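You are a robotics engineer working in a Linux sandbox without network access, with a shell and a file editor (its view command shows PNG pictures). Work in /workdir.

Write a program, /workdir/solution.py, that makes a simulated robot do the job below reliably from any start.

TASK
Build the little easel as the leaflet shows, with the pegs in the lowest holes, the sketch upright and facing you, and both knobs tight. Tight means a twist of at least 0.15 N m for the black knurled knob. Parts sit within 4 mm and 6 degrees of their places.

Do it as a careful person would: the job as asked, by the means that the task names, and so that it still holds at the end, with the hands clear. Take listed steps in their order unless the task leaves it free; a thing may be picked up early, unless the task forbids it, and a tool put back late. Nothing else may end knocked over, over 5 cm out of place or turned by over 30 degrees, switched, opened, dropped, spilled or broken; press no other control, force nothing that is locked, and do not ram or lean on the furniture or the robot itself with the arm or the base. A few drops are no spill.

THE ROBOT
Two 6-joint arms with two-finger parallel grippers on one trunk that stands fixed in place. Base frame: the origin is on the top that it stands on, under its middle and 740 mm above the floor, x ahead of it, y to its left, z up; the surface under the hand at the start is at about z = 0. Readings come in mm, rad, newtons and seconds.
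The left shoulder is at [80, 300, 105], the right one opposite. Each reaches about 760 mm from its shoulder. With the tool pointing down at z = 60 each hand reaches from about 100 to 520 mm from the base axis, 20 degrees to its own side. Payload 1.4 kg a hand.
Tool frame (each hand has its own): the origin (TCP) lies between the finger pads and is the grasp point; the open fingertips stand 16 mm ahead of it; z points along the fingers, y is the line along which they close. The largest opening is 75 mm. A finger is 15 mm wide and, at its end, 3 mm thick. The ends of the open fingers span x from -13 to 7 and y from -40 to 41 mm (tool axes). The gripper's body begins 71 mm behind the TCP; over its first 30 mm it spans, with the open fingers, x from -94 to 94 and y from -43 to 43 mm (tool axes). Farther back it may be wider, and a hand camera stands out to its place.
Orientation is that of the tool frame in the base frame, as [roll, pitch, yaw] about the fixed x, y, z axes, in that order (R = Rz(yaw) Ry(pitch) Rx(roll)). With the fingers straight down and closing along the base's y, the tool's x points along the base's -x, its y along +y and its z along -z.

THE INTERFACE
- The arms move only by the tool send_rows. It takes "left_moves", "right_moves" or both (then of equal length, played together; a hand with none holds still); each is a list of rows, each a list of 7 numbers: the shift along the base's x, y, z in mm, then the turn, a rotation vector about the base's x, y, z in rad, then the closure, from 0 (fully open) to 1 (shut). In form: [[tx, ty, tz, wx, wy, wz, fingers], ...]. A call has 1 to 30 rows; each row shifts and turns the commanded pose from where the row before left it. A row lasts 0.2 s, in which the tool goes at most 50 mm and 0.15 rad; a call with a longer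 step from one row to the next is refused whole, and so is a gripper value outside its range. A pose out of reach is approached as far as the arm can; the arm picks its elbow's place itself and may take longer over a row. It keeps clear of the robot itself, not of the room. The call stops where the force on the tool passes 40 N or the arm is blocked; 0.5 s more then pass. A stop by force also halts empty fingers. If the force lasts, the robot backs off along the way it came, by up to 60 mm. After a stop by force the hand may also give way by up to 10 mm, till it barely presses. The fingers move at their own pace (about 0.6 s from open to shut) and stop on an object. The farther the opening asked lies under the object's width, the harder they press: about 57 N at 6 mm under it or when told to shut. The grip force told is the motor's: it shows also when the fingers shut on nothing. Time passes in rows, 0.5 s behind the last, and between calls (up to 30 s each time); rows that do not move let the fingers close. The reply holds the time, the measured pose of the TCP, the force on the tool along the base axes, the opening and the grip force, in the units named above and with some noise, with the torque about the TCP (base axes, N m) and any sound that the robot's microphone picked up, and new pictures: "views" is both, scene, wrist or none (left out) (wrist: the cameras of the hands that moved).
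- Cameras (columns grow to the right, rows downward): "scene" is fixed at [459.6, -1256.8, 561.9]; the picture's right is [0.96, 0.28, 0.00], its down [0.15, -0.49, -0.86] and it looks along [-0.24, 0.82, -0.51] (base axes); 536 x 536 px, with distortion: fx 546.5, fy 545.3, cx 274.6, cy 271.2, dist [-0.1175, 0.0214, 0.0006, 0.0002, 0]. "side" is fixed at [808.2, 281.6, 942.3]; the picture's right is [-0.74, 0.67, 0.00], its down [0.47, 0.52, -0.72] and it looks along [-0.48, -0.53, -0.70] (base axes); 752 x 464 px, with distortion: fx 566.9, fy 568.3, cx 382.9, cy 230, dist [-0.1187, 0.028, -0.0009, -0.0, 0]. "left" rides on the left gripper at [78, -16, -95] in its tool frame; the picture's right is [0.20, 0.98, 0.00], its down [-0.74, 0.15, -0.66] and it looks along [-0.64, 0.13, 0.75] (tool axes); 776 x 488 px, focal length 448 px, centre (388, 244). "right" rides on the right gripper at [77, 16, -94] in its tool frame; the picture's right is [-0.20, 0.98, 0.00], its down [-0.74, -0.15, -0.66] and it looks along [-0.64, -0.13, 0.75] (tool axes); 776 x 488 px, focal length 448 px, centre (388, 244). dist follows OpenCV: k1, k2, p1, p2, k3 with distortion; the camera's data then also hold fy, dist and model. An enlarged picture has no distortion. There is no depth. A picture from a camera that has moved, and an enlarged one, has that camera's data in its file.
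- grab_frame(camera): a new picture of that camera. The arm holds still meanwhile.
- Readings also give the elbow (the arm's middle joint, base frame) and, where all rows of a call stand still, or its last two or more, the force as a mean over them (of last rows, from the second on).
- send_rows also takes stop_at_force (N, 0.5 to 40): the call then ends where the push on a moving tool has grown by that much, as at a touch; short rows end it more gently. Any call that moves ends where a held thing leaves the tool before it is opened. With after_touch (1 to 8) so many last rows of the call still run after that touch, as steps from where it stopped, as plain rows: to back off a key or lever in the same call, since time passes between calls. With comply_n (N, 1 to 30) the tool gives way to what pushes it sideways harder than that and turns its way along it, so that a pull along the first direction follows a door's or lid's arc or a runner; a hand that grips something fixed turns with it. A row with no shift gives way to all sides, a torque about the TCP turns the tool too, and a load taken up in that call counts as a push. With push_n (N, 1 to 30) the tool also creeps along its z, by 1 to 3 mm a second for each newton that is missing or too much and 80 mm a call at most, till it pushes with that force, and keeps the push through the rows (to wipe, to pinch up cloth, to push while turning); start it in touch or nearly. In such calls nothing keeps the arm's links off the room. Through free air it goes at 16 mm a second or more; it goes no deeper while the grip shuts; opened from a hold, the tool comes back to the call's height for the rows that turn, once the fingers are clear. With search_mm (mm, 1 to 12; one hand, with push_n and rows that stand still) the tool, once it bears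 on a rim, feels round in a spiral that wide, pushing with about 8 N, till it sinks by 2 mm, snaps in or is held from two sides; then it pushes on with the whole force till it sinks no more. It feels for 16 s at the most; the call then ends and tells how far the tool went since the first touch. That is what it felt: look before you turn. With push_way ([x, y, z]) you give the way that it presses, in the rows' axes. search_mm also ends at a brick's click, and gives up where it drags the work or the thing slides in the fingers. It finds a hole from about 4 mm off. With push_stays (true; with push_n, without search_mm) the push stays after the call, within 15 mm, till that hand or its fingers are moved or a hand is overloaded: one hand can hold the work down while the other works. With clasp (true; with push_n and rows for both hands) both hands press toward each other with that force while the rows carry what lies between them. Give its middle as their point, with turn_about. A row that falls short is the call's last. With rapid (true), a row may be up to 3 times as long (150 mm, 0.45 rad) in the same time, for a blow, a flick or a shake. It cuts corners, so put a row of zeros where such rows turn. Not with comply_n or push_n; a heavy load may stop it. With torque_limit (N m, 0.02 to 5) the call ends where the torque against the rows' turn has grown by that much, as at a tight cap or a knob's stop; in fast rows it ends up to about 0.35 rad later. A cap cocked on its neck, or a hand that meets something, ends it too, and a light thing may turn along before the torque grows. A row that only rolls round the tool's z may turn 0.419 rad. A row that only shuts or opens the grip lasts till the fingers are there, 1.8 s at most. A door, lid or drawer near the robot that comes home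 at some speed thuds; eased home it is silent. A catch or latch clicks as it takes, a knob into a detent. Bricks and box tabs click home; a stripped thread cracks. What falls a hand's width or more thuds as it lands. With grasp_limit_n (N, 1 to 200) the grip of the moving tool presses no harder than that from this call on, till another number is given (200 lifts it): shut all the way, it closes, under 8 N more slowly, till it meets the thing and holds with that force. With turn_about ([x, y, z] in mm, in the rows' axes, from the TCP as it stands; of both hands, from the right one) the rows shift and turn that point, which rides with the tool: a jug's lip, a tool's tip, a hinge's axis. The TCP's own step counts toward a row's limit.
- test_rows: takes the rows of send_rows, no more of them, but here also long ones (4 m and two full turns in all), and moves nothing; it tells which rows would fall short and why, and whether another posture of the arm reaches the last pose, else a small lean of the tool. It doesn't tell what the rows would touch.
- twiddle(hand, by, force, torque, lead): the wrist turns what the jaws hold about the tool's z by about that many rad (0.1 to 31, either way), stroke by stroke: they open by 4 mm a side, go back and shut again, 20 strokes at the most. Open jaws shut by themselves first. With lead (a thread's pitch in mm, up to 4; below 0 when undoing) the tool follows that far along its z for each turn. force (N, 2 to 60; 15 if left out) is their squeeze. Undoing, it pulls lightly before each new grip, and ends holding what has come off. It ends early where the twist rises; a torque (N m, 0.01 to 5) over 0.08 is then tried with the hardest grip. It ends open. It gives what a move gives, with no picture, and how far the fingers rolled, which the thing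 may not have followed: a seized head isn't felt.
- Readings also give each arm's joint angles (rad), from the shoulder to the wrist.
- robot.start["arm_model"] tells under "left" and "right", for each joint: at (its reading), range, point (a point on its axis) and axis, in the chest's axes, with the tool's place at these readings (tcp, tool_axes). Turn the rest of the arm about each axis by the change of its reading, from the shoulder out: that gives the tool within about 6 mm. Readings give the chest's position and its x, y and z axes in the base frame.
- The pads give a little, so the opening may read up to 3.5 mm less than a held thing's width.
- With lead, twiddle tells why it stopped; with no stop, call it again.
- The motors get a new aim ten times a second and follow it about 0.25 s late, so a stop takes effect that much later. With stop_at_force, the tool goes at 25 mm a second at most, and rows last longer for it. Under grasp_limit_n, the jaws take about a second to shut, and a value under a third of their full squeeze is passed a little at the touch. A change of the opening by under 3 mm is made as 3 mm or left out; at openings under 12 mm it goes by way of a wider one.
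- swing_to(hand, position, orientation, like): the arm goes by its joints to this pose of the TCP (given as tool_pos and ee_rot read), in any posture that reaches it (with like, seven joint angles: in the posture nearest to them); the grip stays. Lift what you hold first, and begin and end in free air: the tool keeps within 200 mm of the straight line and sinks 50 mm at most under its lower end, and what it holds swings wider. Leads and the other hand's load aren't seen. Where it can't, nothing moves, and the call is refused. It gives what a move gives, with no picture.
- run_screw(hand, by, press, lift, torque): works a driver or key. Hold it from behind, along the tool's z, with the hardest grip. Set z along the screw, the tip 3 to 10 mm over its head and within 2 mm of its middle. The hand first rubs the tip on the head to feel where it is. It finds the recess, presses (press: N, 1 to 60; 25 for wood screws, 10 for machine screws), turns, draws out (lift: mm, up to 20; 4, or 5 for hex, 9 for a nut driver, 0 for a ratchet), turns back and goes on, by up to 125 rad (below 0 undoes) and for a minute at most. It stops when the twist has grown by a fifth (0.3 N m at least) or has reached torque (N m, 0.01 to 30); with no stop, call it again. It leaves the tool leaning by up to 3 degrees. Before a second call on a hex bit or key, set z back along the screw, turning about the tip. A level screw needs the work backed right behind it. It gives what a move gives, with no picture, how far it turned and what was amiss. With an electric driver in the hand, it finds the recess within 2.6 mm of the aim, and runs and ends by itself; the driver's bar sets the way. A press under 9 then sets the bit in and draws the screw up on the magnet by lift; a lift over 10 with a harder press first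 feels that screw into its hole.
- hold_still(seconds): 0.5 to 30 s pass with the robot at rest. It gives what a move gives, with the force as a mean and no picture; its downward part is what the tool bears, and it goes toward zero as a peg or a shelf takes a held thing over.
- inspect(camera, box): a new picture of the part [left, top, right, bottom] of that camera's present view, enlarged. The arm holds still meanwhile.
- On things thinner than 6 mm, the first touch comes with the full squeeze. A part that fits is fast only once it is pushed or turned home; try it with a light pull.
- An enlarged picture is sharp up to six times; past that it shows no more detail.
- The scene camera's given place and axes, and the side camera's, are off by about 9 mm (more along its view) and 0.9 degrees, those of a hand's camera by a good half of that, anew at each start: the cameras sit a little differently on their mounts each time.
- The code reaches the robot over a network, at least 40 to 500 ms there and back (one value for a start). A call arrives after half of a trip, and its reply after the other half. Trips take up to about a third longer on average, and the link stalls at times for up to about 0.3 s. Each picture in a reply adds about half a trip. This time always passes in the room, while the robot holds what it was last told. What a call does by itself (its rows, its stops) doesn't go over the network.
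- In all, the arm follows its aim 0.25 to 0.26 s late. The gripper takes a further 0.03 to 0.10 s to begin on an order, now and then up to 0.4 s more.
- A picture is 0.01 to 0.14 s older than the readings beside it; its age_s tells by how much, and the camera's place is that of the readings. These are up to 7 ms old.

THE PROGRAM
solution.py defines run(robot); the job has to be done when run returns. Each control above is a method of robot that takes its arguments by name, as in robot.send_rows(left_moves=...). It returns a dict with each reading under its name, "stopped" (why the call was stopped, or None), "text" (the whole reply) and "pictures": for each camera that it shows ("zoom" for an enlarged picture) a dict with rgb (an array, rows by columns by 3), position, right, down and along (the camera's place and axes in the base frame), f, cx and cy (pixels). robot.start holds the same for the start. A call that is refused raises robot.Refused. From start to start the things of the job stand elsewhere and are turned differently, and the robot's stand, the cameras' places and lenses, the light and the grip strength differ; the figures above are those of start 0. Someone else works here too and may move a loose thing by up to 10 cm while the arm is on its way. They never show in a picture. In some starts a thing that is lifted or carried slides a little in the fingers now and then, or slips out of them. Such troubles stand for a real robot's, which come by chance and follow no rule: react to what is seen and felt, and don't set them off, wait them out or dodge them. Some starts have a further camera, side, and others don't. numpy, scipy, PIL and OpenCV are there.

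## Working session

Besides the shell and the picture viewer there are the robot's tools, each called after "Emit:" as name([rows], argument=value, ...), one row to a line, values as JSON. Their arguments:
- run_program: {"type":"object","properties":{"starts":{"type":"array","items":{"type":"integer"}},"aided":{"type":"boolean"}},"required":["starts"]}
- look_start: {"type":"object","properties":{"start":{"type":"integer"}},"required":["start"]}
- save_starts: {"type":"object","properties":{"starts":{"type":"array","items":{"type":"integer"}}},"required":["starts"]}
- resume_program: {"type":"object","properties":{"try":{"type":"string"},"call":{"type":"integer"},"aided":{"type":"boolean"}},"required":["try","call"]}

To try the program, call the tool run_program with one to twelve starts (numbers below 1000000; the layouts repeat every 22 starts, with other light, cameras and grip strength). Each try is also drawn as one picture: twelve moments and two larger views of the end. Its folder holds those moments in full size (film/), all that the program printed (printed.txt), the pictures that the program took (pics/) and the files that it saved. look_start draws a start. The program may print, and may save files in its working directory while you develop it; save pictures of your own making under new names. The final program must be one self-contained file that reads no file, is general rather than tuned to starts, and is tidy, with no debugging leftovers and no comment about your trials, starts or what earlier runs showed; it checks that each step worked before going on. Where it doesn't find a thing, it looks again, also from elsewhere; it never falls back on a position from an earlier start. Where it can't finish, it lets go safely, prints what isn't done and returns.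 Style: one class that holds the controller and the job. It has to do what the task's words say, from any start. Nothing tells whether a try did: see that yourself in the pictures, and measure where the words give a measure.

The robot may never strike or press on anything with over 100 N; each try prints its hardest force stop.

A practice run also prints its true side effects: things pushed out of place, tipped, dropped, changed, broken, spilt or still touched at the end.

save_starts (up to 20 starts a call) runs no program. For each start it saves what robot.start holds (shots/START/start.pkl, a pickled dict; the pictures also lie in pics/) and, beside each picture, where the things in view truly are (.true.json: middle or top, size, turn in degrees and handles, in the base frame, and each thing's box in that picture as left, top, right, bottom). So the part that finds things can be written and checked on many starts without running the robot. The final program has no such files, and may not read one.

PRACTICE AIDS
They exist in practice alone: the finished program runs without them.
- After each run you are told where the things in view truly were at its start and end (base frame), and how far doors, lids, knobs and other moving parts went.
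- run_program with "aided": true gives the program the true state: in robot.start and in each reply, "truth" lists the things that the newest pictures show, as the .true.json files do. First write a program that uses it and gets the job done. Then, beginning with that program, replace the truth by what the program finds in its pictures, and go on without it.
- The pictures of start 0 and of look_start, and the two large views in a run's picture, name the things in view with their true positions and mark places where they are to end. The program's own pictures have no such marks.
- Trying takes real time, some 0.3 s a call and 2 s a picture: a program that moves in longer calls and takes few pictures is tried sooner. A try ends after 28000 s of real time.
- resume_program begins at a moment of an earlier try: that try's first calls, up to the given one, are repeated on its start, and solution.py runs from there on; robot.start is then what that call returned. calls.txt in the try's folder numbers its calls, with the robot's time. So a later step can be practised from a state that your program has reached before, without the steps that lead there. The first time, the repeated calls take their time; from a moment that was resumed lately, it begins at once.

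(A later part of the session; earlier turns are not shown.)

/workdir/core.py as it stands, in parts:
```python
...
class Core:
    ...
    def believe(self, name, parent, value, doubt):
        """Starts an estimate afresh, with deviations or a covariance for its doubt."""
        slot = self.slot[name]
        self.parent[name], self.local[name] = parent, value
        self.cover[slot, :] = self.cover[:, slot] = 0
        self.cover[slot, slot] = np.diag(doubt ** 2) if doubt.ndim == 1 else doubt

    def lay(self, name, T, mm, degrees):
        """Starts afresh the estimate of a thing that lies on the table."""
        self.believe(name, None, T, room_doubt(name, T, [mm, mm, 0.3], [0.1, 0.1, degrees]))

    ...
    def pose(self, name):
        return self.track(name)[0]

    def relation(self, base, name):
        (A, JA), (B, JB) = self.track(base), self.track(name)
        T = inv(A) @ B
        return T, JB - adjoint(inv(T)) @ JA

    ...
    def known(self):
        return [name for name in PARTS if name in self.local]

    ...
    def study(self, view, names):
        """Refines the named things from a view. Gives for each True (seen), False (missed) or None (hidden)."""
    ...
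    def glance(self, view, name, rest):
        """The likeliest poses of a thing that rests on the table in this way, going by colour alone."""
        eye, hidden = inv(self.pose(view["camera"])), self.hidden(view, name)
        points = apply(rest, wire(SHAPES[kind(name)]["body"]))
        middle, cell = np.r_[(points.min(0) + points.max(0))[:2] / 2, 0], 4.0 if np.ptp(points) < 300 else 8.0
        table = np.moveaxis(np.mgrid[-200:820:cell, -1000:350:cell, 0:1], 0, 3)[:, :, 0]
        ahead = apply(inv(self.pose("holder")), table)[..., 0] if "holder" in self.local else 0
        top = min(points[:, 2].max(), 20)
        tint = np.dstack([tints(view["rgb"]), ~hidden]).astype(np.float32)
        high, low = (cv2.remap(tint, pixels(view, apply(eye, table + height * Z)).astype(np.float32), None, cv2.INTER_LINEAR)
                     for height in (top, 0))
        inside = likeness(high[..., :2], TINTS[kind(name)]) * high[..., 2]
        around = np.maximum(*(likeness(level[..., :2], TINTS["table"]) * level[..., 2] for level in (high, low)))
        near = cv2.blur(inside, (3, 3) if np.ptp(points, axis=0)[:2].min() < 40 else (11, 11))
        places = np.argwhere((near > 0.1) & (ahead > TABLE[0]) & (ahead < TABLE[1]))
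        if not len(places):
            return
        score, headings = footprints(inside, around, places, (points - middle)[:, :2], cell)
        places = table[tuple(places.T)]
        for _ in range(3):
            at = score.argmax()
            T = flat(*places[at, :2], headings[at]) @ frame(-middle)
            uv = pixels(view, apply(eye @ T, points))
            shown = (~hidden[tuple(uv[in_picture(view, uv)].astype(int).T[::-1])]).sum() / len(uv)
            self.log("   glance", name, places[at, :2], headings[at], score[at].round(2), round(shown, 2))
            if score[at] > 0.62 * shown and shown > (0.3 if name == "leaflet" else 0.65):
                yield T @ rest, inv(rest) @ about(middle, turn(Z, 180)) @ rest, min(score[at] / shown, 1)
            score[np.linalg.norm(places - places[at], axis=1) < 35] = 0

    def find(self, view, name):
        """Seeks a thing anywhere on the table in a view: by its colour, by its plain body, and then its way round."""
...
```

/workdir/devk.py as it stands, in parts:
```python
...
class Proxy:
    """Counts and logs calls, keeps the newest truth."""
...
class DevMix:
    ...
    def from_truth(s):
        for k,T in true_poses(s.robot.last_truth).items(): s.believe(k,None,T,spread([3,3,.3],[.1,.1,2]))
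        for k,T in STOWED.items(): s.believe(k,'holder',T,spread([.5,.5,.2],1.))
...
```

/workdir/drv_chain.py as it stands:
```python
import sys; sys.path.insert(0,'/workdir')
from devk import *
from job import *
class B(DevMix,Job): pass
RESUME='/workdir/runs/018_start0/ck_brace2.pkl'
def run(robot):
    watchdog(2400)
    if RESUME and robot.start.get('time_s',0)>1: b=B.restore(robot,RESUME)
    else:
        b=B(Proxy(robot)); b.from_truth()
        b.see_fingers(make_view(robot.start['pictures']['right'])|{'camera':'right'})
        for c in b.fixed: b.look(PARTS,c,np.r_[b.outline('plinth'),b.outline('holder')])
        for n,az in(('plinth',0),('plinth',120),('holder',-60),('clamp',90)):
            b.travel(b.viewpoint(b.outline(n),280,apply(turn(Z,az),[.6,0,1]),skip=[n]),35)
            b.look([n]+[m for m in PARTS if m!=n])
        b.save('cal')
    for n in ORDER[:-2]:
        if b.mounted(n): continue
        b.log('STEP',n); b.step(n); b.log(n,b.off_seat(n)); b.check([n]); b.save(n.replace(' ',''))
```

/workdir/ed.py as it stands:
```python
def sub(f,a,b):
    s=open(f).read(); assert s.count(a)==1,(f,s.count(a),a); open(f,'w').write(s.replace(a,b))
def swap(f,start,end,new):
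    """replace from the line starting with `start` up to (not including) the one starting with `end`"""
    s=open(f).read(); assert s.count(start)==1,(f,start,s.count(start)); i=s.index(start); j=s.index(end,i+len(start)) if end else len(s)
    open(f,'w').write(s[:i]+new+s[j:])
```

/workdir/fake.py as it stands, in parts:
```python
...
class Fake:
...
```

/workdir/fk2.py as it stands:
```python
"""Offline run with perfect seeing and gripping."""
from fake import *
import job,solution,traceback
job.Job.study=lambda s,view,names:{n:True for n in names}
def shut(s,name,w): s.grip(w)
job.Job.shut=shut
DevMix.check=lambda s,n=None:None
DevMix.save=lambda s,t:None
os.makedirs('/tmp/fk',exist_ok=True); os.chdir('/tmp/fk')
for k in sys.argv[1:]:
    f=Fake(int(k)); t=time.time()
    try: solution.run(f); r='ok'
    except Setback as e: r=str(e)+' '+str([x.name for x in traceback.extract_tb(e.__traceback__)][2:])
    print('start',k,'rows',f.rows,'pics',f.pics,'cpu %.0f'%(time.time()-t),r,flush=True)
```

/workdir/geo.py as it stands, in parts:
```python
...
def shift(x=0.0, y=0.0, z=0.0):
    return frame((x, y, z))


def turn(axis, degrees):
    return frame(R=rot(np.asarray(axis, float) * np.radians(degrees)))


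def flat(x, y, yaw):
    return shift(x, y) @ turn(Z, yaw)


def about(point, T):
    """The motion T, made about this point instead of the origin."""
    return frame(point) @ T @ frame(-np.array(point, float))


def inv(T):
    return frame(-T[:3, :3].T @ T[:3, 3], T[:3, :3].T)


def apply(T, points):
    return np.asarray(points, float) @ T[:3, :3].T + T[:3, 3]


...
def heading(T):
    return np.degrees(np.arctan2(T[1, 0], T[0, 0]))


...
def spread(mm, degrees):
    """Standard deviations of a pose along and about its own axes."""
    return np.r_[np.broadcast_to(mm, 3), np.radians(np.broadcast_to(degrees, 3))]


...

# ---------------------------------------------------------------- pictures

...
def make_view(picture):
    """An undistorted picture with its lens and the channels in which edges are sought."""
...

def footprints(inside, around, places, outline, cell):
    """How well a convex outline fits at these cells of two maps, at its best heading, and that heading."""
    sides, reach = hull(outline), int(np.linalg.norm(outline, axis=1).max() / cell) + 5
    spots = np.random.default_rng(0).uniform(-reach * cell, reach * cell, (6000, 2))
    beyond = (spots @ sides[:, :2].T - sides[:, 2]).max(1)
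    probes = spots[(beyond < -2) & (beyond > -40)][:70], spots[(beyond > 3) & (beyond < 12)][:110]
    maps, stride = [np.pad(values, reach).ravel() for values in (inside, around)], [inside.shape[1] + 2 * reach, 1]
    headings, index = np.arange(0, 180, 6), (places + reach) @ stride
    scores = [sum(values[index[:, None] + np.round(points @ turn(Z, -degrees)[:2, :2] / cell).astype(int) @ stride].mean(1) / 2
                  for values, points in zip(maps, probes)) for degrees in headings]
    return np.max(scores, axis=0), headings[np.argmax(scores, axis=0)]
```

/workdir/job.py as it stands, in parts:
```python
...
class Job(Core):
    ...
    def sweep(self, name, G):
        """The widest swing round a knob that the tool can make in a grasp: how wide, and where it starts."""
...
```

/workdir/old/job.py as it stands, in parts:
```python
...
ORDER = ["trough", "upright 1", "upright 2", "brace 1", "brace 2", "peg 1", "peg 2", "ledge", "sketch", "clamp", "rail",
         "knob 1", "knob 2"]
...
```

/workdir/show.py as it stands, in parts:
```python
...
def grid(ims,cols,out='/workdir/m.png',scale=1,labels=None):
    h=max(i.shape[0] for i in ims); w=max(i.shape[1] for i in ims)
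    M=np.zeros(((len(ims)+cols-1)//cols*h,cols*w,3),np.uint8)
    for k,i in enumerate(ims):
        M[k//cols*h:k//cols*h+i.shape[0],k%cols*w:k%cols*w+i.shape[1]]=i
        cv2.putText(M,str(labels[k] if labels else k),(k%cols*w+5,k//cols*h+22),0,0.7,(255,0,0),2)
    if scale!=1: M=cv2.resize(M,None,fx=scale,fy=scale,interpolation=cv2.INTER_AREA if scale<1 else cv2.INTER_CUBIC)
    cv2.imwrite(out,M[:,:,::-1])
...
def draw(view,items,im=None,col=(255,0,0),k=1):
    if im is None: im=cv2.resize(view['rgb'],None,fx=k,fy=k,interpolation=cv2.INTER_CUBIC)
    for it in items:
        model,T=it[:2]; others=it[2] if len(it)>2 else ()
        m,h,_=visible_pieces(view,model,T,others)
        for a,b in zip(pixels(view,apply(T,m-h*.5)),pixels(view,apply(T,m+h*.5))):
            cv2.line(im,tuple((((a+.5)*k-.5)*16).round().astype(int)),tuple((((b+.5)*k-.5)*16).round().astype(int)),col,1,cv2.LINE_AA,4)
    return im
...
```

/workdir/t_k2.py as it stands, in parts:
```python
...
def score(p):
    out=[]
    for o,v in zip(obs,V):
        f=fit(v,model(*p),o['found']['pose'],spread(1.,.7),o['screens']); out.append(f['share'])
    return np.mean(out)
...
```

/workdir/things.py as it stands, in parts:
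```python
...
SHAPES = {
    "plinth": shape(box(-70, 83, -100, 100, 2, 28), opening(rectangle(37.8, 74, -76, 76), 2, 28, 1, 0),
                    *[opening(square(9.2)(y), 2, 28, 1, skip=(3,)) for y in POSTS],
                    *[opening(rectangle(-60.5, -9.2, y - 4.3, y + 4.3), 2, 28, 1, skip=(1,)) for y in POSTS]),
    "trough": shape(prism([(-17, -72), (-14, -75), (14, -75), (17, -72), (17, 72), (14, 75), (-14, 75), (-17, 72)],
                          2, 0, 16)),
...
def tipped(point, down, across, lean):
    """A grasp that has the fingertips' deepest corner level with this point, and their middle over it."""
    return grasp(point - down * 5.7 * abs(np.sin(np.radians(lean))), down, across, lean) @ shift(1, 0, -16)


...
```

```bash
cd /workdir; python3 - <<'E'
from ed import *
sub('geo.py','def footprints(inside, around, places, outline, cell):','def footprints(inside, around, places, outline, headings, cell):')
sub('geo.py','headings, index = np.arange(0, 180, 6), (places + reach) @ stride','index = (places + reach) @ stride')
sub('core.py','''        ahead = apply(inv(self.pose("holder")), table)[..., 0] if "holder" in self.local else 0
        top = min(points[:, 2].max(), 20)
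''','''        holder = self.local.get("holder", shift(300))
        ahead, top = apply(inv(holder), table)[..., 0], min(points[:, 2].max(), 20)
''')
sub('core.py','(points - middle)[:, :2], cell)','(points - middle)[:, :2], heading(holder) + np.arange(-90, 90, 6), cell)')
sub('core.py','''            if score[at] > 0.62 * shown and shown > (0.3 if name == "leaflet" else 0.65):
                yield T @ rest, inv(rest) @ about(middle, turn(Z, 180)) @ rest, min(score[at] / shown, 1)''',
'''            fits = min(score[at] / max(shown, 0.3) + 0.4 * (name == "leaflet"), 1)
            if fits > 0.62 and shown > (0.4 if name == "leaflet" else 0.6):
                yield T @ rest, inv(rest) @ about(middle, turn(Z, 180)) @ rest, fits''')
E
cat > t_leaf.py <<'E'
from fake import *
from job import *
from show import *
class B(DevMix,Job):
    def trace(s,*a): pass
os.makedirs('/tmp/fk',exist_ok=True); os.chdir('/tmp/fk')
TR={1:(59,-626,83),2:(-4,-644,94),4:(295,-582,135),6:(46,-652,80),7:(48,-664,94),10:(20,-634,79),12:(-62,-616,104),13:(-44,-694,100),19:(-27,-714,111),17:(6,-724,95)}
ims=[]
for k in map(int,sys.argv[2:]):
    f=Fake(k); b=B(Proxy(f)); b.from_truth(); c=sys.argv[1]
    if len(sys.argv)<6: b.log=print
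    v=make_view(f.start['pictures'][c])|{'camera':c}; b.study(v,b.known())
    ok=b.find(v,'leaflet')
    if ok: T=b.pose('leaflet'); print(k,T[:2,3].round(),round(heading(T)+90),TR.get(k%22,''))
    else: print(k,'MISSING')
    ims.append(draw(v,[(SHAPES['leaflet'],b.relation(c,'leaflet')[0])] if ok else []))
grid(ims,8,scale=.38,labels=sys.argv[2:])
E
python3 t_leaf.py scene $(seq 0 39) | paste - - 
```

```text
0 [  14. -700.] 90 	1 [  56. -622.] 83 (59, -626, 83)
2 [  -7. -639.] 93 (-4, -644, 94)	3 [ -93. -600.] 86 
4 [ 291. -582.] 135 (295, -582, 135)	5 [  53. -629.] 84 
6 MISSING	7 [  44. -659.] 93 (48, -664, 94)
8 [   3. -652.] 83 	9 [ -36. -660.] 72 
10 [  37. -657.] 80 (20, -634, 79)	11 [ -69. -629.] 94 
12 MISSING	13 [ -48. -692.] 99 (-44, -694, 100)
14 MISSING	15 [  67. -624.] 91 
16 [-157. -485.] 87 	17 MISSING
18 [ -67. -672.] 85 	19 MISSING
20 [ -18. -711.] 77 	21 [-123. -575.] 95 
22 [  16. -699.] 91 	23 [  57. -621.] 83 (59, -626, 83)
24 [  -7. -643.] 93 (-4, -644, 94)	25 [ -94. -598.] 86 
26 [ 292. -582.] 135 (295, -582, 135)	27 [  52. -315.] 101 
28 [  44. -645.] 79 (46, -652, 80)	29 MISSING
30 [   1. -649.] 83 	31 [ -52. -629.] 71 
32 [  18. -631.] 78 (20, -634, 79)	33 MISSING
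34 MISSING	35 MISSING
36 MISSING	37 [  68. -628.] 91 
38 [-158. -495.] 85 	39 MISSING
```

```bash
cd /workdir; python3 t_leaf.py scene 6 12 17 27 | grep -v "see "; sed -i 's/grid(ims,8,scale=.38/grid(ims,4,scale=.7/' t_leaf.py; python3 t_leaf.py scene 6 12 14 17 19 27 29 33 34 35 36 39 > /dev/null
```

```text
6 MISSING
12 MISSING
17 MISSING
27 [  52. -315.] 101 
```

View /workdir/m.png

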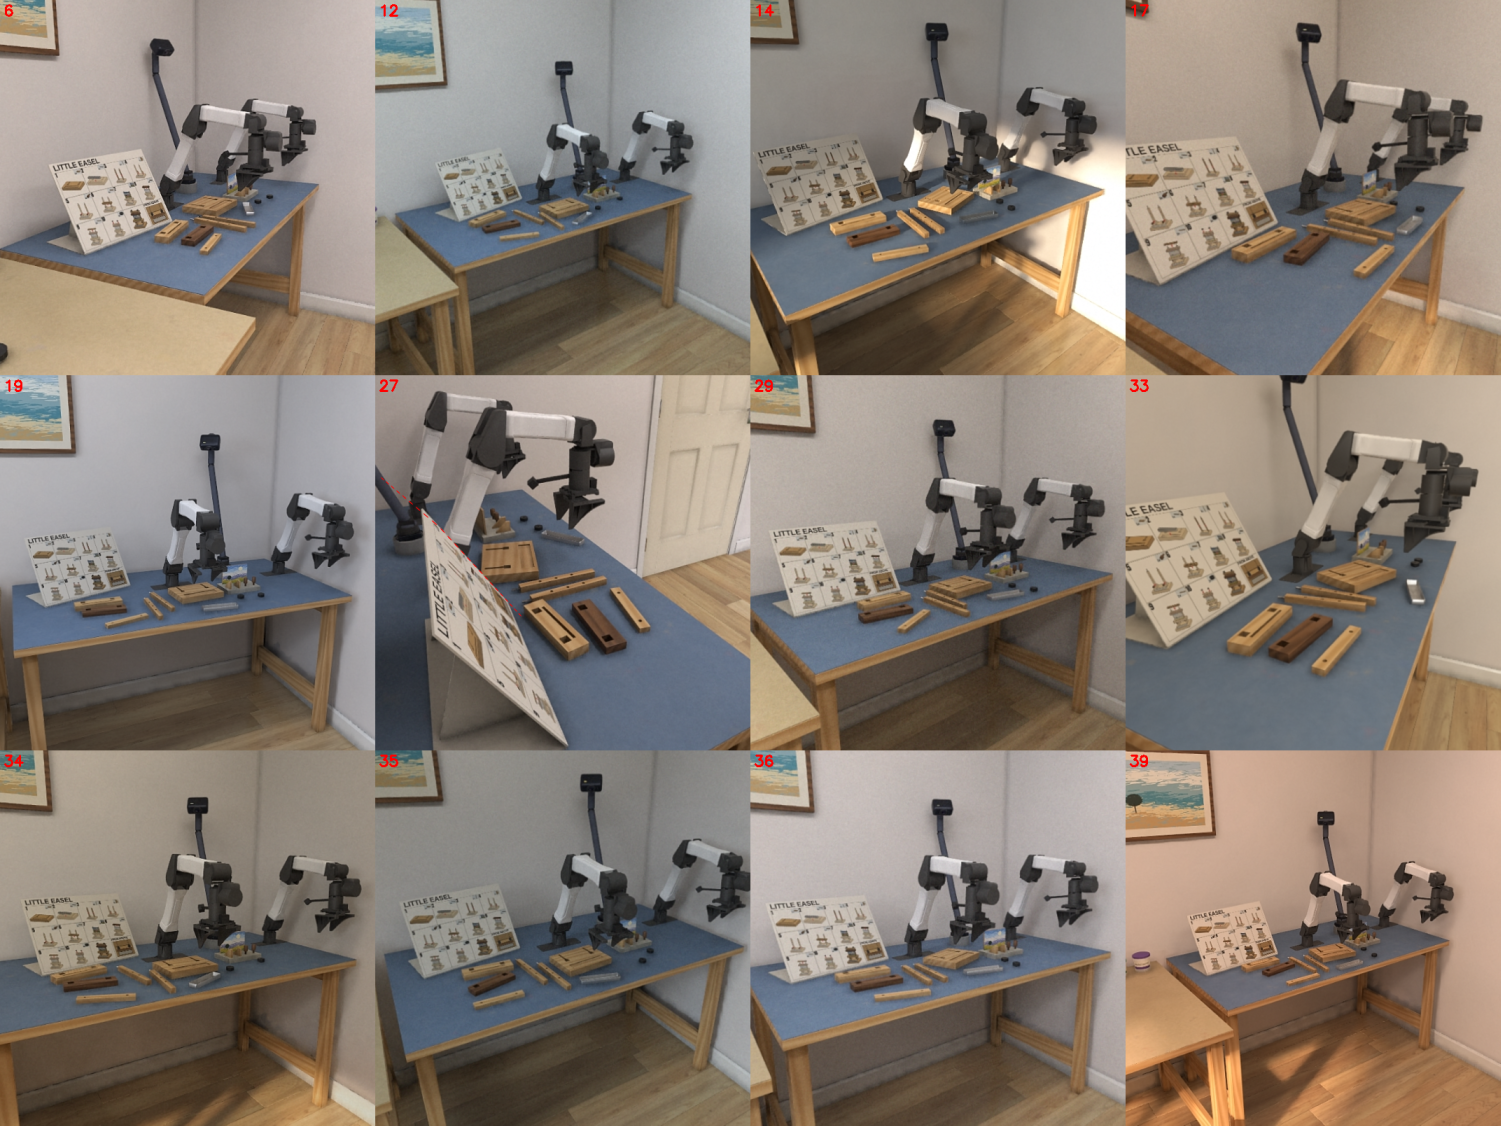

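```bash
cd /workdir; cat runs/018_start0/log.txt runs/020_start0/log.txt | grep "STEP\|led in\|pushed\|TRUE" | cut -c1-130 | awk '!/peg/ || NR>28' | head -70; cat > t_sw.py <<'E'
from fake import *
from job import *
class B(DevMix,Job): pass
os.chdir('/tmp/fk'); f=Fake(0); b=B(Proxy(f)); b.from_truth()
for r,pan in((340,10),(300,0),(380,0)):
  for front in(-108,-90,-135,-180):
    x,y=(flat(*STAND[:2],pan)@shift(r))[:2,3]; b.lay('plinth',flat(x,y,pan+front),1,1)
    for n in ORDER: b.believe(n,'plinth',SEATS[n],spread(1,1))
    out=[]
    for k in('knob 1','knob 2'):
        row=[]
        for lean in(-36,-42,-48,-55,-62,-70,-78):
            try: row.append(int(b.sweep(k,tipped((0,lean/14,5),-Z,X,lean))[0]))
            except Setback: row.append(0)
        out.append(row)
    print(r,pan,front,*out)
E
python3 t_sw.py
```

```text
STEP brace 1
led in brace 1 [ 2.14 -2.24 10.91 -1.07 -1.2   1.01]
led in brace 1 [ 1.05  0.12 -1.33  0.15  0.48 -0.14]
== brace 1 TRUE[-34.1 -60.7  39. ] err[-0.2  0.3  0.8] yaw0 tilt0
STEP brace 2
led in brace 2 [-0.07  0.09 -1.3   0.67  0.75 -0.23]
== brace 2 TRUE[-34.4  60.   39. ] err[-0.6  0.1 -0.1] yaw0 tilt0
STEP ledge
led in ledge [  2.26   9.9  135.02   4.4    0.86  -1.32]
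led in ledge [  1.78   9.47 133.62   3.28   0.89  -1.07]
led in ledge [ -1.12   8.18 132.81   4.16   0.26  -0.02]
led in ledge [  3.23  15.14 140.15   4.7    0.79  -1.31]
led in ledge [  2.81  14.36 139.93   4.6    1.41  -1.5 ]
== peg 1 TRUE[  7.9 -60.3  70. ] err[-0.   0.8 -0.7] yaw4 tilt92
STEP peg 2
led in peg 2 [-0.31  0.78 29.21 -0.    0.4   1.16]
led in peg 2 [ 3.79 -0.71 30.65  0.57 -0.04 -0.59]
led in peg 2 [-3.47  4.7  29.97  0.37  0.9   0.88]
led in peg 2 [ 0.47  1.21 29.    0.07  1.22  0.18]
led in peg 2 [ 1.38  0.66 28.37 -0.17  0.82  0.87]
pushed peg 2 [ 0.12 -0.18 19.04 -0.81  0.28  0.25]
pushed peg 2 [ 0.02  0.07 15.04  0.03  1.77  0.47]
pushed peg 2 [ 0.1  -0.07  5.52 -0.45  0.5   0.13]
pushed peg 2 [-0.41 -0.15  3.11 -0.11  1.45  0.52]
pushed peg 2 [-0.49 -0.22  1.45 -0.28  1.23  0.59]
== peg 2 TRUE[ 9.2 60.5 70. ] err[-0.3  0.5 -1.1] yaw11 tilt92
STEP ledge
led in ledge [ -0.59  -0.11 118.08  -0.37   0.26  -0.13]
pushed ledge [ 0.39  0.49 71.08 -0.08  0.19 -0.03]
pushed ledge [ 0.41  0.64 25.54 -0.22  0.08 -0.11]
pushed ledge [ 0.48  0.65 -0.11 -0.13  0.25 -0.16]
== ledge TRUE[ 9.5  0.3 90. ] err[0.6 0.4 0.5] yaw0 tilt2
STEP sketch
led in sketch [ 0.1  -0.17  2.55 -0.1   0.16  0.38]
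pushed sketch [ 0.09 -1.62 -0.84 -0.38  0.06  0.33]
== sketch TRUE[ 19.5   0.1 137. ] err[-1.1 -0.4  0.3] yaw1 tilt1
STEP clamp
led in clamp [ 0.13 -1.24  6.17 -0.73  0.1   0.04]
pushed clamp [-0.18 -1.59 -2.5  -0.73 -0.54  0.38]
== clamp TRUE[  9.5   0.3 197. ] err[-2.2 -0.8 -0.4] yaw1 tilt2
STEP rail
led in rail [-1.4  -1.03 10.91 -0.44  1.    0.02]
pushed rail [-0.95  0.79  2.59  0.21  0.71  0.09]
pushed rail [-1.08  0.69  2.61  0.33  0.45  0.1 ]
pushed rail [-1.36 -0.48  2.85  0.31  0.5   0.14]
pushed rail [-1.58 -1.61  2.9   0.35  0.5   0.19]
pushed rail [-1.72 -2.21  2.97  0.33  0.59  0.25]
== rail TRUE[  1.3   2.6 222. ] err[-0.7  0.5  0.6] yaw-180 tilt1
340 10 -108 [84, 92, 100, 104, 108, 108, 104] [80, 96, 52, 52, 56, 44, 44]
340 10 -90 [80, 96, 96, 104, 104, 104, 104] [80, 96, 48, 52, 52, 56, 32]
340 10 -135 [84, 96, 104, 108, 108, 112, 108] [84, 100, 76, 76, 80, 68, 68]
340 10 -180 [88, 104, 112, 112, 120, 120, 108] [88, 104, 112, 112, 120, 108, 108]
300 0 -108 [76, 84, 92, 92, 92, 92, 92] [88, 100, 52, 52, 56, 44, 44]
300 0 -90 [72, 80, 88, 88, 88, 88, 88] [88, 104, 52, 52, 52, 52, 28]
300 0 -135 [76, 92, 92, 100, 100, 100, 96] [84, 100, 76, 76, 76, 64, 64]
300 0 -180 [84, 100, 104, 108, 112, 112, 100] [84, 100, 104, 108, 112, 104, 100]
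380 0 -108 [88, 100, 108, 112, 116, 116, 116] [64, 88, 52, 52, 56, 48, 48]
380 0 -90 [88, 96, 104, 112, 112, 112, 112] [64, 88, 48, 52, 52, 56, 32]
380 0 -135 [88, 100, 108, 112, 120, 120, 120] [72, 92, 76, 76, 80, 68, 72]
380 0 -180 [84, 100, 108, 116, 120, 124, 112] [84, 100, 108, 116, 120, 112, 112]
```

```bash
cd /workdir; wc -l geo.py arm.py things.py core.py job.py devk.py drv_chain.py fake.py fk2.py; cat geo.py
```

```text
  391 geo.py
   95 arm.py
  162 things.py
  464 core.py
  495 job.py
   87 devk.py
   19 drv_chain.py
   32 fake.py
   14 fk2.py
 1759 total
import cv2
import numpy as np
from scipy.spatial import ConvexHull
from scipy.spatial.transform import Rotation

X, Y, Z = np.eye(3)


# ---------------------------------------------------------------- rigid motions (4 x 4, mm)

def unit(v):
    return np.asarray(v, float) / np.linalg.norm(v)


def cross(a, b):
    return a[..., [1, 2, 0]] * b[..., [2, 0, 1]] - a[..., [2, 0, 1]] * b[..., [1, 2, 0]]


def rot(vector):
    return cv2.Rodrigues(np.array(vector, float))[0]


def rotvec(R):
    return Rotation.from_matrix(R[:3, :3]).as_rotvec()


def frame(p=(0, 0, 0), R=None):
    T = np.eye(4)
    T[:3, 3] = p
    if R is not None:
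        T[:3, :3] = R
    return T


def shift(x=0.0, y=0.0, z=0.0):
    return frame((x, y, z))


def turn(axis, degrees):
    return frame(R=rot(np.asarray(axis, float) * np.radians(degrees)))


def flat(x, y, yaw):
    return shift(x, y) @ turn(Z, yaw)


def about(point, T):
    """The motion T, made about this point instead of the origin."""
    return frame(point) @ T @ frame(-np.array(point, float))


def inv(T):
    return frame(-T[:3, :3].T @ T[:3, 3], T[:3, :3].T)


def apply(T, points):
    return np.asarray(points, float) @ T[:3, :3].T + T[:3, 3]


def twist(d):
    return frame(d[:3], rot(d[3:]))


def untwist(T):
    return np.r_[T[:3, 3], rotvec(T)]


def adjoint(T):
    """Carries a small change of pose (shift, turn) from the frame T into the frame in which T is given."""
    R = T[:3, :3]
    return np.block([[R, np.cross(np.eye(3), T[:3, 3]) @ R], [0 * R, R]])


def between(A, B, share):
    return A @ twist(share * untwist(inv(A) @ B))


def heading(T):
    return np.degrees(np.arctan2(T[1, 0], T[0, 0]))


def wrap(degrees, period=360.0):
    return (degrees + period / 2) % period - period / 2


def gap(A, B):
    """Distance in mm and angle in degrees between two poses."""
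    return np.linalg.norm(A[:3, 3] - B[:3, 3]), np.degrees(np.linalg.norm(rotvec(inv(A) @ B)))


def spread(mm, degrees):
    """Standard deviations of a pose along and about its own axes."""
    return np.r_[np.broadcast_to(mm, 3), np.radians(np.broadcast_to(degrees, 3))]


# ---------------------------------------------------------------- shapes
# A shape is a dict of "edges" (rows: end, end, the two faces' normals, the darker side or zeros),
# "rods" (base, axis, radius, length), "solids" (convex, rows: normal and distance) and its plain "body".

def shape(*pieces):
    whole = {key: [item for piece in pieces for item in piece.get(key, [])] for key in ("edges", "rods", "solids")}
    return whole | {"body": pieces[0].get("body", {"rods": [], "solids": []} | pieces[0])}


def placed(model, T):
    R = T[:3, :3]
    return {"edges": [np.r_[apply(T, edge[:2]), edge[2:] @ R.T] for edge in map(np.array, model["edges"])],
            "rods": [(apply(T, base), R @ axis, *size) for base, axis, *size in model["rods"]],
            "solids": moved(model["solids"], T)}


def prism(outline, axis, low, high):
    """A convex outline, given in the two other axes, drawn out along an axis."""
    way = np.eye(3)[axis]
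    ring = np.insert(np.array(outline, float), axis, 0.0, axis=1)
    after = np.roll(ring, -1, axis=0)
    normals = np.array([unit(cross(b - a, way)) for a, b in zip(ring, after)])
    normals *= np.sign(normals[0] @ (ring[0] - ring.mean(0)))
    edges = []
    for a, b, n, before in zip(ring, after, normals, np.roll(normals, 1, axis=0)):
        edges += [(a + low * way, b + low * way, n, -way, 0 * n), (a + high * way, b + high * way, n, way, 0 * n),
                  (a + low * way, a + high * way, n, before, 0 * n)]
    planes = [[*n, n @ a] for a, n in zip(ring, normals)] + [[*way, high], [*-way, -low]]
    return {"edges": edges, "solids": [np.array(planes)]}


def rectangle(u0, u1, v0, v1):
    return [(u0, v0), (u1, v0), (u1, v1), (u0, v1)]


def circle(u, v, radius, corners=12):
    angles = np.arange(corners) * 2 * np.pi / corners
    radius *= 1 + (np.pi / corners) ** 2 / 3
    return list(zip(u + radius * np.cos(angles), v + radius * np.sin(angles)))


def box(x0, x1, y0, y1, z0, z1):
    return prism(rectangle(x0, x1, y0, y1), 2, z0, z1)


def opening(outline, axis, level, facing, dark=1.0, skip=()):
    """The rim of a hole in the face that lies at this level and looks along or against the axis."""
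    normal = np.eye(3)[axis] * facing
    ring = np.insert(np.array(outline, float), axis, level, axis=1)
    edges = []
    for i, (a, b) in enumerate(zip(ring, np.roll(ring, -1, axis=0))):
        inward = unit(cross(b - a, normal))
        if i not in skip:
            edges.append((a, b, normal, normal, dark * inward * np.sign(inward @ (ring.mean(0) - a))))
    return {"edges": edges}


def rod(u, v, radius, low, high, ends=(True, True)):
    """A cylinder along z."""
    body = prism(circle(u, v, radius, 16), 2, low, high)
    rims = [e for i, e in enumerate(body["edges"]) if i % 3 < 2 and ends[i % 3]]
    return {"edges": rims, "solids": body["solids"], "rods": [(np.array([u, v, low]), Z, radius, high - low)]}


def corners(x0, x1, y0, y1, z0, z1):
    return np.array([[x, y, z] for x in (x0, x1) for y in (y0, y1) for z in (z0, z1)], float)


def hull(points):
    planes = ConvexHull(points).equations
    return np.unique(np.c_[planes[:, :-1], -planes[:, -1]].round(5), axis=0)


def skin(corners, spacing):
    """Points spread over the surface of the corners' convex hull."""
    points = []
    for triangle in corners[ConvexHull(corners).simplices]:
        count = int(np.ptp(triangle, axis=0).max() / spacing * 3) + 1
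        i, j = np.triu_indices(count + 1)
        points.append(np.c_[i, j - i, count - j] / count @ triangle)
    points = np.concatenate(points)
    return np.r_[corners, points[np.unique(np.round(points / spacing), axis=0, return_index=True)[1]]]


def wire(model, spacing=8.0):
    """Points along a shape's edges."""
    lines = [edge[:2] for edge in model["edges"]] + [(a, a + axis * length) for a, axis, _, length in model["rods"]]
    points = np.concatenate([np.linspace(a, b, int(np.linalg.norm(b - a) / spacing) + 2) for a, b in lines])
    return points[np.unique(np.round(points / 3), axis=0, return_index=True)[1]]


def moved(solids, T):
    return [np.c_[s[:, :3] @ T[:3, :3].T, s[:, 3] + s[:, :3] @ T[:3, :3].T @ T[:3, 3]] for s in solids]


# ---------------------------------------------------------------- pictures

def camera_pose(picture):
    axes = np.array([picture["right"], picture["down"], picture["along"]], float).T
    return frame(picture["position"], Rotation.from_matrix(axes).as_matrix())


def make_view(picture):
    """An undistorted picture with its lens and the channels in which edges are sought."""
    rgb = np.ascontiguousarray(picture["rgb"])
    f, centre = picture["f"], np.array([picture["cx"], picture["cy"]], float) - 0.5
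    if picture.get("dist") is not None and np.any(picture["dist"]):
        given = np.array([[f, 0, centre[0]], [0, picture.get("fy", f), centre[1]], [0, 0, 1]])
        wanted = np.array([[f, 0, centre[0]], [0, f, centre[1]], [0, 0, 1]])
        rgb = cv2.undistort(rgb, given, np.array(picture["dist"], float), None, wanted)
    soft = cv2.GaussianBlur(rgb.astype(np.float32), (0, 0), 0.7)
    red, green, blue = np.moveaxis(np.sqrt(soft / np.percentile(soft[::4, ::4, 1], 90) + 0.05), 2, 0)
    channels = np.dstack([(red + green + blue) / 3, 1.2 * (red - blue)]).astype(np.float32)
    grain = np.median(np.linalg.norm(channels[::3, 2:] - channels[::3, :-2], axis=2)) / 2
    return {"rgb": rgb, "channels": channels, "grain": 0.005 + 1.5 * grain, "f": f, "centre": centre,
            "pose": camera_pose(picture)}


def pixels(view, points):
    """Where points, given in the camera's frame, show in its picture."""
    return points[..., :2] / np.maximum(points[..., 2:], 1.0) * view["f"] + view["centre"]


def in_picture(view, uv, margin=0):
    height, width = view["rgb"].shape[:2]
    return (uv >= margin).all(-1) & (uv[..., 0] < width - 1 - margin) & (uv[..., 1] < height - 1 - margin)


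def behind(points, eye, solids, inset):
    """Which points lie behind one of the convex solids, seen from the eye."""
    covered = np.zeros(len(points), bool)
    for planes in solids:
        room = planes[:, 3] - inset - planes[:, :3] @ eye
        rate = (points - eye) @ planes[:, :3].T
        at = room / np.where(np.abs(rate) < 1e-9, 1e-9, rate)
        covered |= np.where(rate < 0, at, 0).max(1) < np.where(rate >= 0, at, 1).min(1).clip(None, 1)
    return covered


def visible_pieces(view, model, T, others=(), size=12.0):
    """Short pieces of the model's edges that the picture should show: middle, half span, darker side."""
    eye = inv(T)[:3, 3]
    edges = np.array(model["edges"]).reshape(-1, 5, 3)
    sight = eye - (edges[:, 0] + edges[:, 1]) / 2
    sight /= np.linalg.norm(sight, axis=1)[:, None]
    edges = list(edges[np.maximum((sight * edges[:, 2]).sum(1), (sight * edges[:, 3]).sum(1)) > 0.08])
    for base, axis, radius, length in model["rods"]:
        out = eye - base - axis * ((eye - base) @ axis)
        ratio = min(radius / np.linalg.norm(out), 1.0)
        for side in (-1, 1):
            a = base + radius * (ratio * unit(out) + side * np.sqrt(1 - ratio ** 2) * cross(axis, unit(out)))
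            edges.append(np.array([a, a + axis * length, 0 * a, 0 * a, 0 * a]))
    if not edges:
        return np.zeros((3, 0, 3))
    edges = np.array(edges)
    ends = pixels(view, apply(T, edges[:, :2]))
    lengths = np.linalg.norm(ends[:, 0] - ends[:, 1], axis=1)
    counts = np.where(lengths < 1.5, 0, np.clip(np.round(lengths / size), 1, 60)).astype(int)
    index = np.repeat(np.arange(len(edges)), counts)
    share = (np.arange(len(index)) - np.repeat(np.cumsum(counts) - counts, counts) + 0.5) / counts[index]
    span = (edges[:, 1] - edges[:, 0])[index]
    middle = edges[index, 0] + span * share[:, None]
    seen = apply(T, middle)
    uv = pixels(view, seen)
    keep = (seen[:, 2] > 15) & in_picture(view, uv, 3) & ~behind(middle, eye, model["solids"], 0.5)
    keep[keep] = ~behind(seen[keep], np.zeros(3), others, -0.7)
    return middle[keep], (span / counts[index, None] / 2)[keep], edges[index, 4][keep]


def edge_profiles(view, T, pieces, reach):
    """How much of an edge there is across each piece, and how the piece moves across itself with the pose."""
    middle, half, dark = pieces
    seen = apply(T, middle)
    uv = pixels(view, seen)
    along = (pixels(view, apply(T, middle + half)) - pixels(view, apply(T, middle - half))) / 2
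    normal = along[:, ::-1] * [1, -1] / np.linalg.norm(along, axis=1)[:, None]
    steps = np.arange(-reach - 1, reach + 2)
    grid = (uv[:, None, None] + along[:, None, None] * np.linspace(-0.7, 0.7, 5)[None, :, None, None]
            + normal[:, None, None] * steps[None, None, :, None]).astype(np.float32)
    samples = cv2.remap(view["channels"], grid.reshape(-1, len(steps), 2), None, cv2.INTER_LINEAR,
                        borderMode=cv2.BORDER_REPLICATE).reshape(len(uv), 5, len(steps), 2).mean(1)
    slope = (samples[:, 2:] - samples[:, :-2]) / 2
    strength = np.linalg.norm(slope, axis=2)
    darker = np.sign(((pixels(view, apply(T, middle + dark * 0.1)) - uv) * normal).sum(1).round(6))
    strength[slope[:, :, 0] * darker[:, None] > 0] *= 0.25
    pull = view["f"] / seen[:, 2:] * np.c_[normal, -(normal * seen[:, :2]).sum(1) / seen[:, 2]] @ T[:3, :3]
    return strength, np.c_[pull, cross(middle, pull)]


def edge_peaks(view, strength, most=8):
    """Offsets in pixels and weights (0 to 1) of the clearest edges in each profile."""
    left, mid, right = strength[:, :-2], strength[:, 1:-1], strength[:, 2:]
    height = np.where((mid > left) & (mid >= right), mid, 0.0)
    order = np.argsort(-height, axis=1)[:, :most]
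    left, mid, right, height = (np.take_along_axis(a, order, 1) for a in (left, mid, right, height))
    fine = np.clip(0.5 * (left - right) / np.minimum(left - 2 * mid + right, -1e-9), -0.5, 0.5)
    weight = height ** 4 / (height ** 4 + view["grain"] ** 4) * (0.5 + 0.5 * height / (height + 0.04))
    return order + 1 + fine - (strength.shape[1] - 1) / 2, weight


def align(offsets, weights, J, root, start, tolerance, rounds):
    """Pulls many guesses of a pose's change (in units of root) onto the nearest edges; gives them with scores."""
    A = J @ root
    outer = (A[:, :, None] * A[:, None, :]).reshape(len(A), -1)
    guesses = start
    for width in np.geomspace(tolerance[0], tolerance[1], rounds):
        miss = offsets[None] - (guesses @ A.T)[:, :, None]
        like = weights[None] * np.exp(-0.5 * (miss / width) ** 2)
        total = like.sum(2) + 0.1
        trust = like.sum(2) / total * (like * weights[None]).sum(2) / total / (3 * width ** 2)
        aim = (like * offsets[None]).sum(2) / (like.sum(2) + 1e-12)
        H = (trust @ outer).reshape(-1, A.shape[1], A.shape[1]) + np.eye(A.shape[1])
        guesses = np.linalg.solve(H, ((trust * aim) @ A)[:, :, None])[:, :, 0]
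    like = (weights[None] * np.exp(-0.5 * ((offsets[None] - (guesses @ A.T)[:, :, None]) / 1.2) ** 2)).max(2)
    return guesses, like, trust


def search(view, model, T, others, root, change, random):
    """The likeliest change of the pose T within the doubt (root of its covariance), sought around the given one."""
    pose = T @ twist(change)
    pieces = visible_pieces(view, model, pose, others, 18.0)
    if len(pieces[0]) < 5:
        return change
    sway = np.linalg.norm(edge_profiles(view, pose, pieces, 1)[1] @ root, axis=1)
    reach = int(np.clip(3.3 * np.percentile(sway, 90), 6, 90))
    strength, J = edge_profiles(view, pose, pieces, reach)
    offsets, weights = edge_peaks(view, strength)
    width, A = max(reach / 14, 1.5), J @ root
    cells = np.arange(-reach, reach + 1)
    table = (weights[:, :, None] * np.exp(-0.5 * ((offsets[:, :, None] - cells) / width) ** 2)).max(1)
    here = np.linalg.solve(root, change)
    guesses = np.r_[[here], random.normal(size=(3000, 6)) * random.uniform(0.3, 1.5, (3000, 1))]
    if change.any():
        loose = np.linalg.cholesky(np.linalg.inv(A.T @ A / (3 * len(A) * width ** 2) + np.eye(6)))
        guesses[1:] = here + 1.5 * guesses[1:] @ loose.T
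    for jitter in (0.35, 0.15, 0.0):
        at = np.clip(np.round((guesses - here) @ A.T).astype(int) + reach, 0, 2 * reach)
        guesses = guesses[np.argsort(0.4 * (guesses ** 2).sum(1) - table[np.arange(len(A)), at].sum(1))[:50]]
        if jitter:
            guesses = np.r_[guesses, np.repeat(guesses, 25, axis=0) + jitter * random.normal(size=(1250, 6))]
    guesses, like, _ = align(offsets + (J @ change)[:, None], weights, J, root, np.r_[guesses, [here]], (width, 1.0), 7)
    best = root @ guesses[np.argmax(like.sum(1) - 0.4 * (guesses ** 2).sum(1))]
    return untwist(inv(T) @ pose @ twist(best - change))


def fit(view, model, T, doubt, others=()):
    """The model's pose in the camera's frame, from a guess and its doubt (deviations or a covariance).

    Gives the pose, what the picture alone tells about it (the inverse of a covariance), the share
    of the expected edges that were found, and how many pieces were expected."""
    cover = np.diag(doubt ** 2) if np.ndim(doubt) == 1 else doubt
    root = np.linalg.cholesky(cover + 1e-12 * np.eye(6))
    random = np.random.default_rng(0)
    change = np.zeros(6)
    for _ in range(2):
        change = search(view, model, T, others, root, change, random)
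    for widths in ((2.5, 1.0), (1.2, 0.7)):
        pose = T @ twist(change)
        pieces = visible_pieces(view, model, pose, others)
        if len(pieces[0]) < 5:
            return {"pose": T, "share": 0.0, "pieces": 0}
        strength, J = edge_profiles(view, pose, pieces, 7)
        offsets, weights = edge_peaks(view, strength, 3)
        start = np.linalg.solve(root, change)[None]
        guesses, like, trust = align(offsets + (J @ change)[:, None], weights, J, root, start, widths, 5)
        change = untwist(inv(T) @ pose @ twist(root @ guesses[0] - change))
    return {"pose": T @ twist(change), "info": (J.T * trust[0]) @ J, "pull": np.linalg.solve(root.T, guesses[0]),
            "share": float((like[0] > 0.25).mean()), "pieces": len(J), "odds": float(np.linalg.norm(guesses[0]))}


def tints(rgb):
    """Each pixel's warmth and lightness, counted from the table's, which is the bluest thing in view."""
    logs = np.log(cv2.GaussianBlur(rgb.astype(np.float32), (0, 0), 1.0) + 6)
    tint = np.dstack([logs[..., 0] - logs[..., 2], logs.mean(2)])
    lit = tint[::3, ::3][rgb[::3, ::3].max(2) > 25]
    return tint - np.median(lit[lit[:, 0] < np.percentile(lit[:, 0], 5) + 0.12], axis=0)


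def likeness(tint, bounds):
    """From -1 to 1, how well each tint keeps within the bounds."""
    warmth, lightness = np.moveaxis(tint, 2, 0)
    return np.min([(warmth - bounds[0]) / 0.06, (bounds[1] - warmth) / 0.06,
                   (lightness - bounds[2]) / 0.15, (bounds[3] - lightness) / 0.15], axis=0).clip(-1, 1)


def footprints(inside, around, places, outline, headings, cell):
    """How well a convex outline fits at these cells of two maps, at its best heading, and that heading."""
    sides, reach = hull(outline), int(np.linalg.norm(outline, axis=1).max() / cell) + 5
    spots = np.random.default_rng(0).uniform(-reach * cell, reach * cell, (6000, 2))
    beyond = (spots @ sides[:, :2].T - sides[:, 2]).max(1)
    probes = spots[(beyond < -2) & (beyond > -40)][:70], spots[(beyond > 3) & (beyond < 12)][:110]
    maps, stride = [np.pad(values, reach).ravel() for values in (inside, around)], [inside.shape[1] + 2 * reach, 1]
    index = (places + reach) @ stride
    scores = [sum(values[index[:, None] + np.round(points @ turn(Z, -degrees)[:2, :2] / cell).astype(int) @ stride].mean(1) / 2
                  for values, points in zip(maps, probes)) for degrees in headings]
    return np.max(scores, axis=0), headings[np.argmax(scores, axis=0)]
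```

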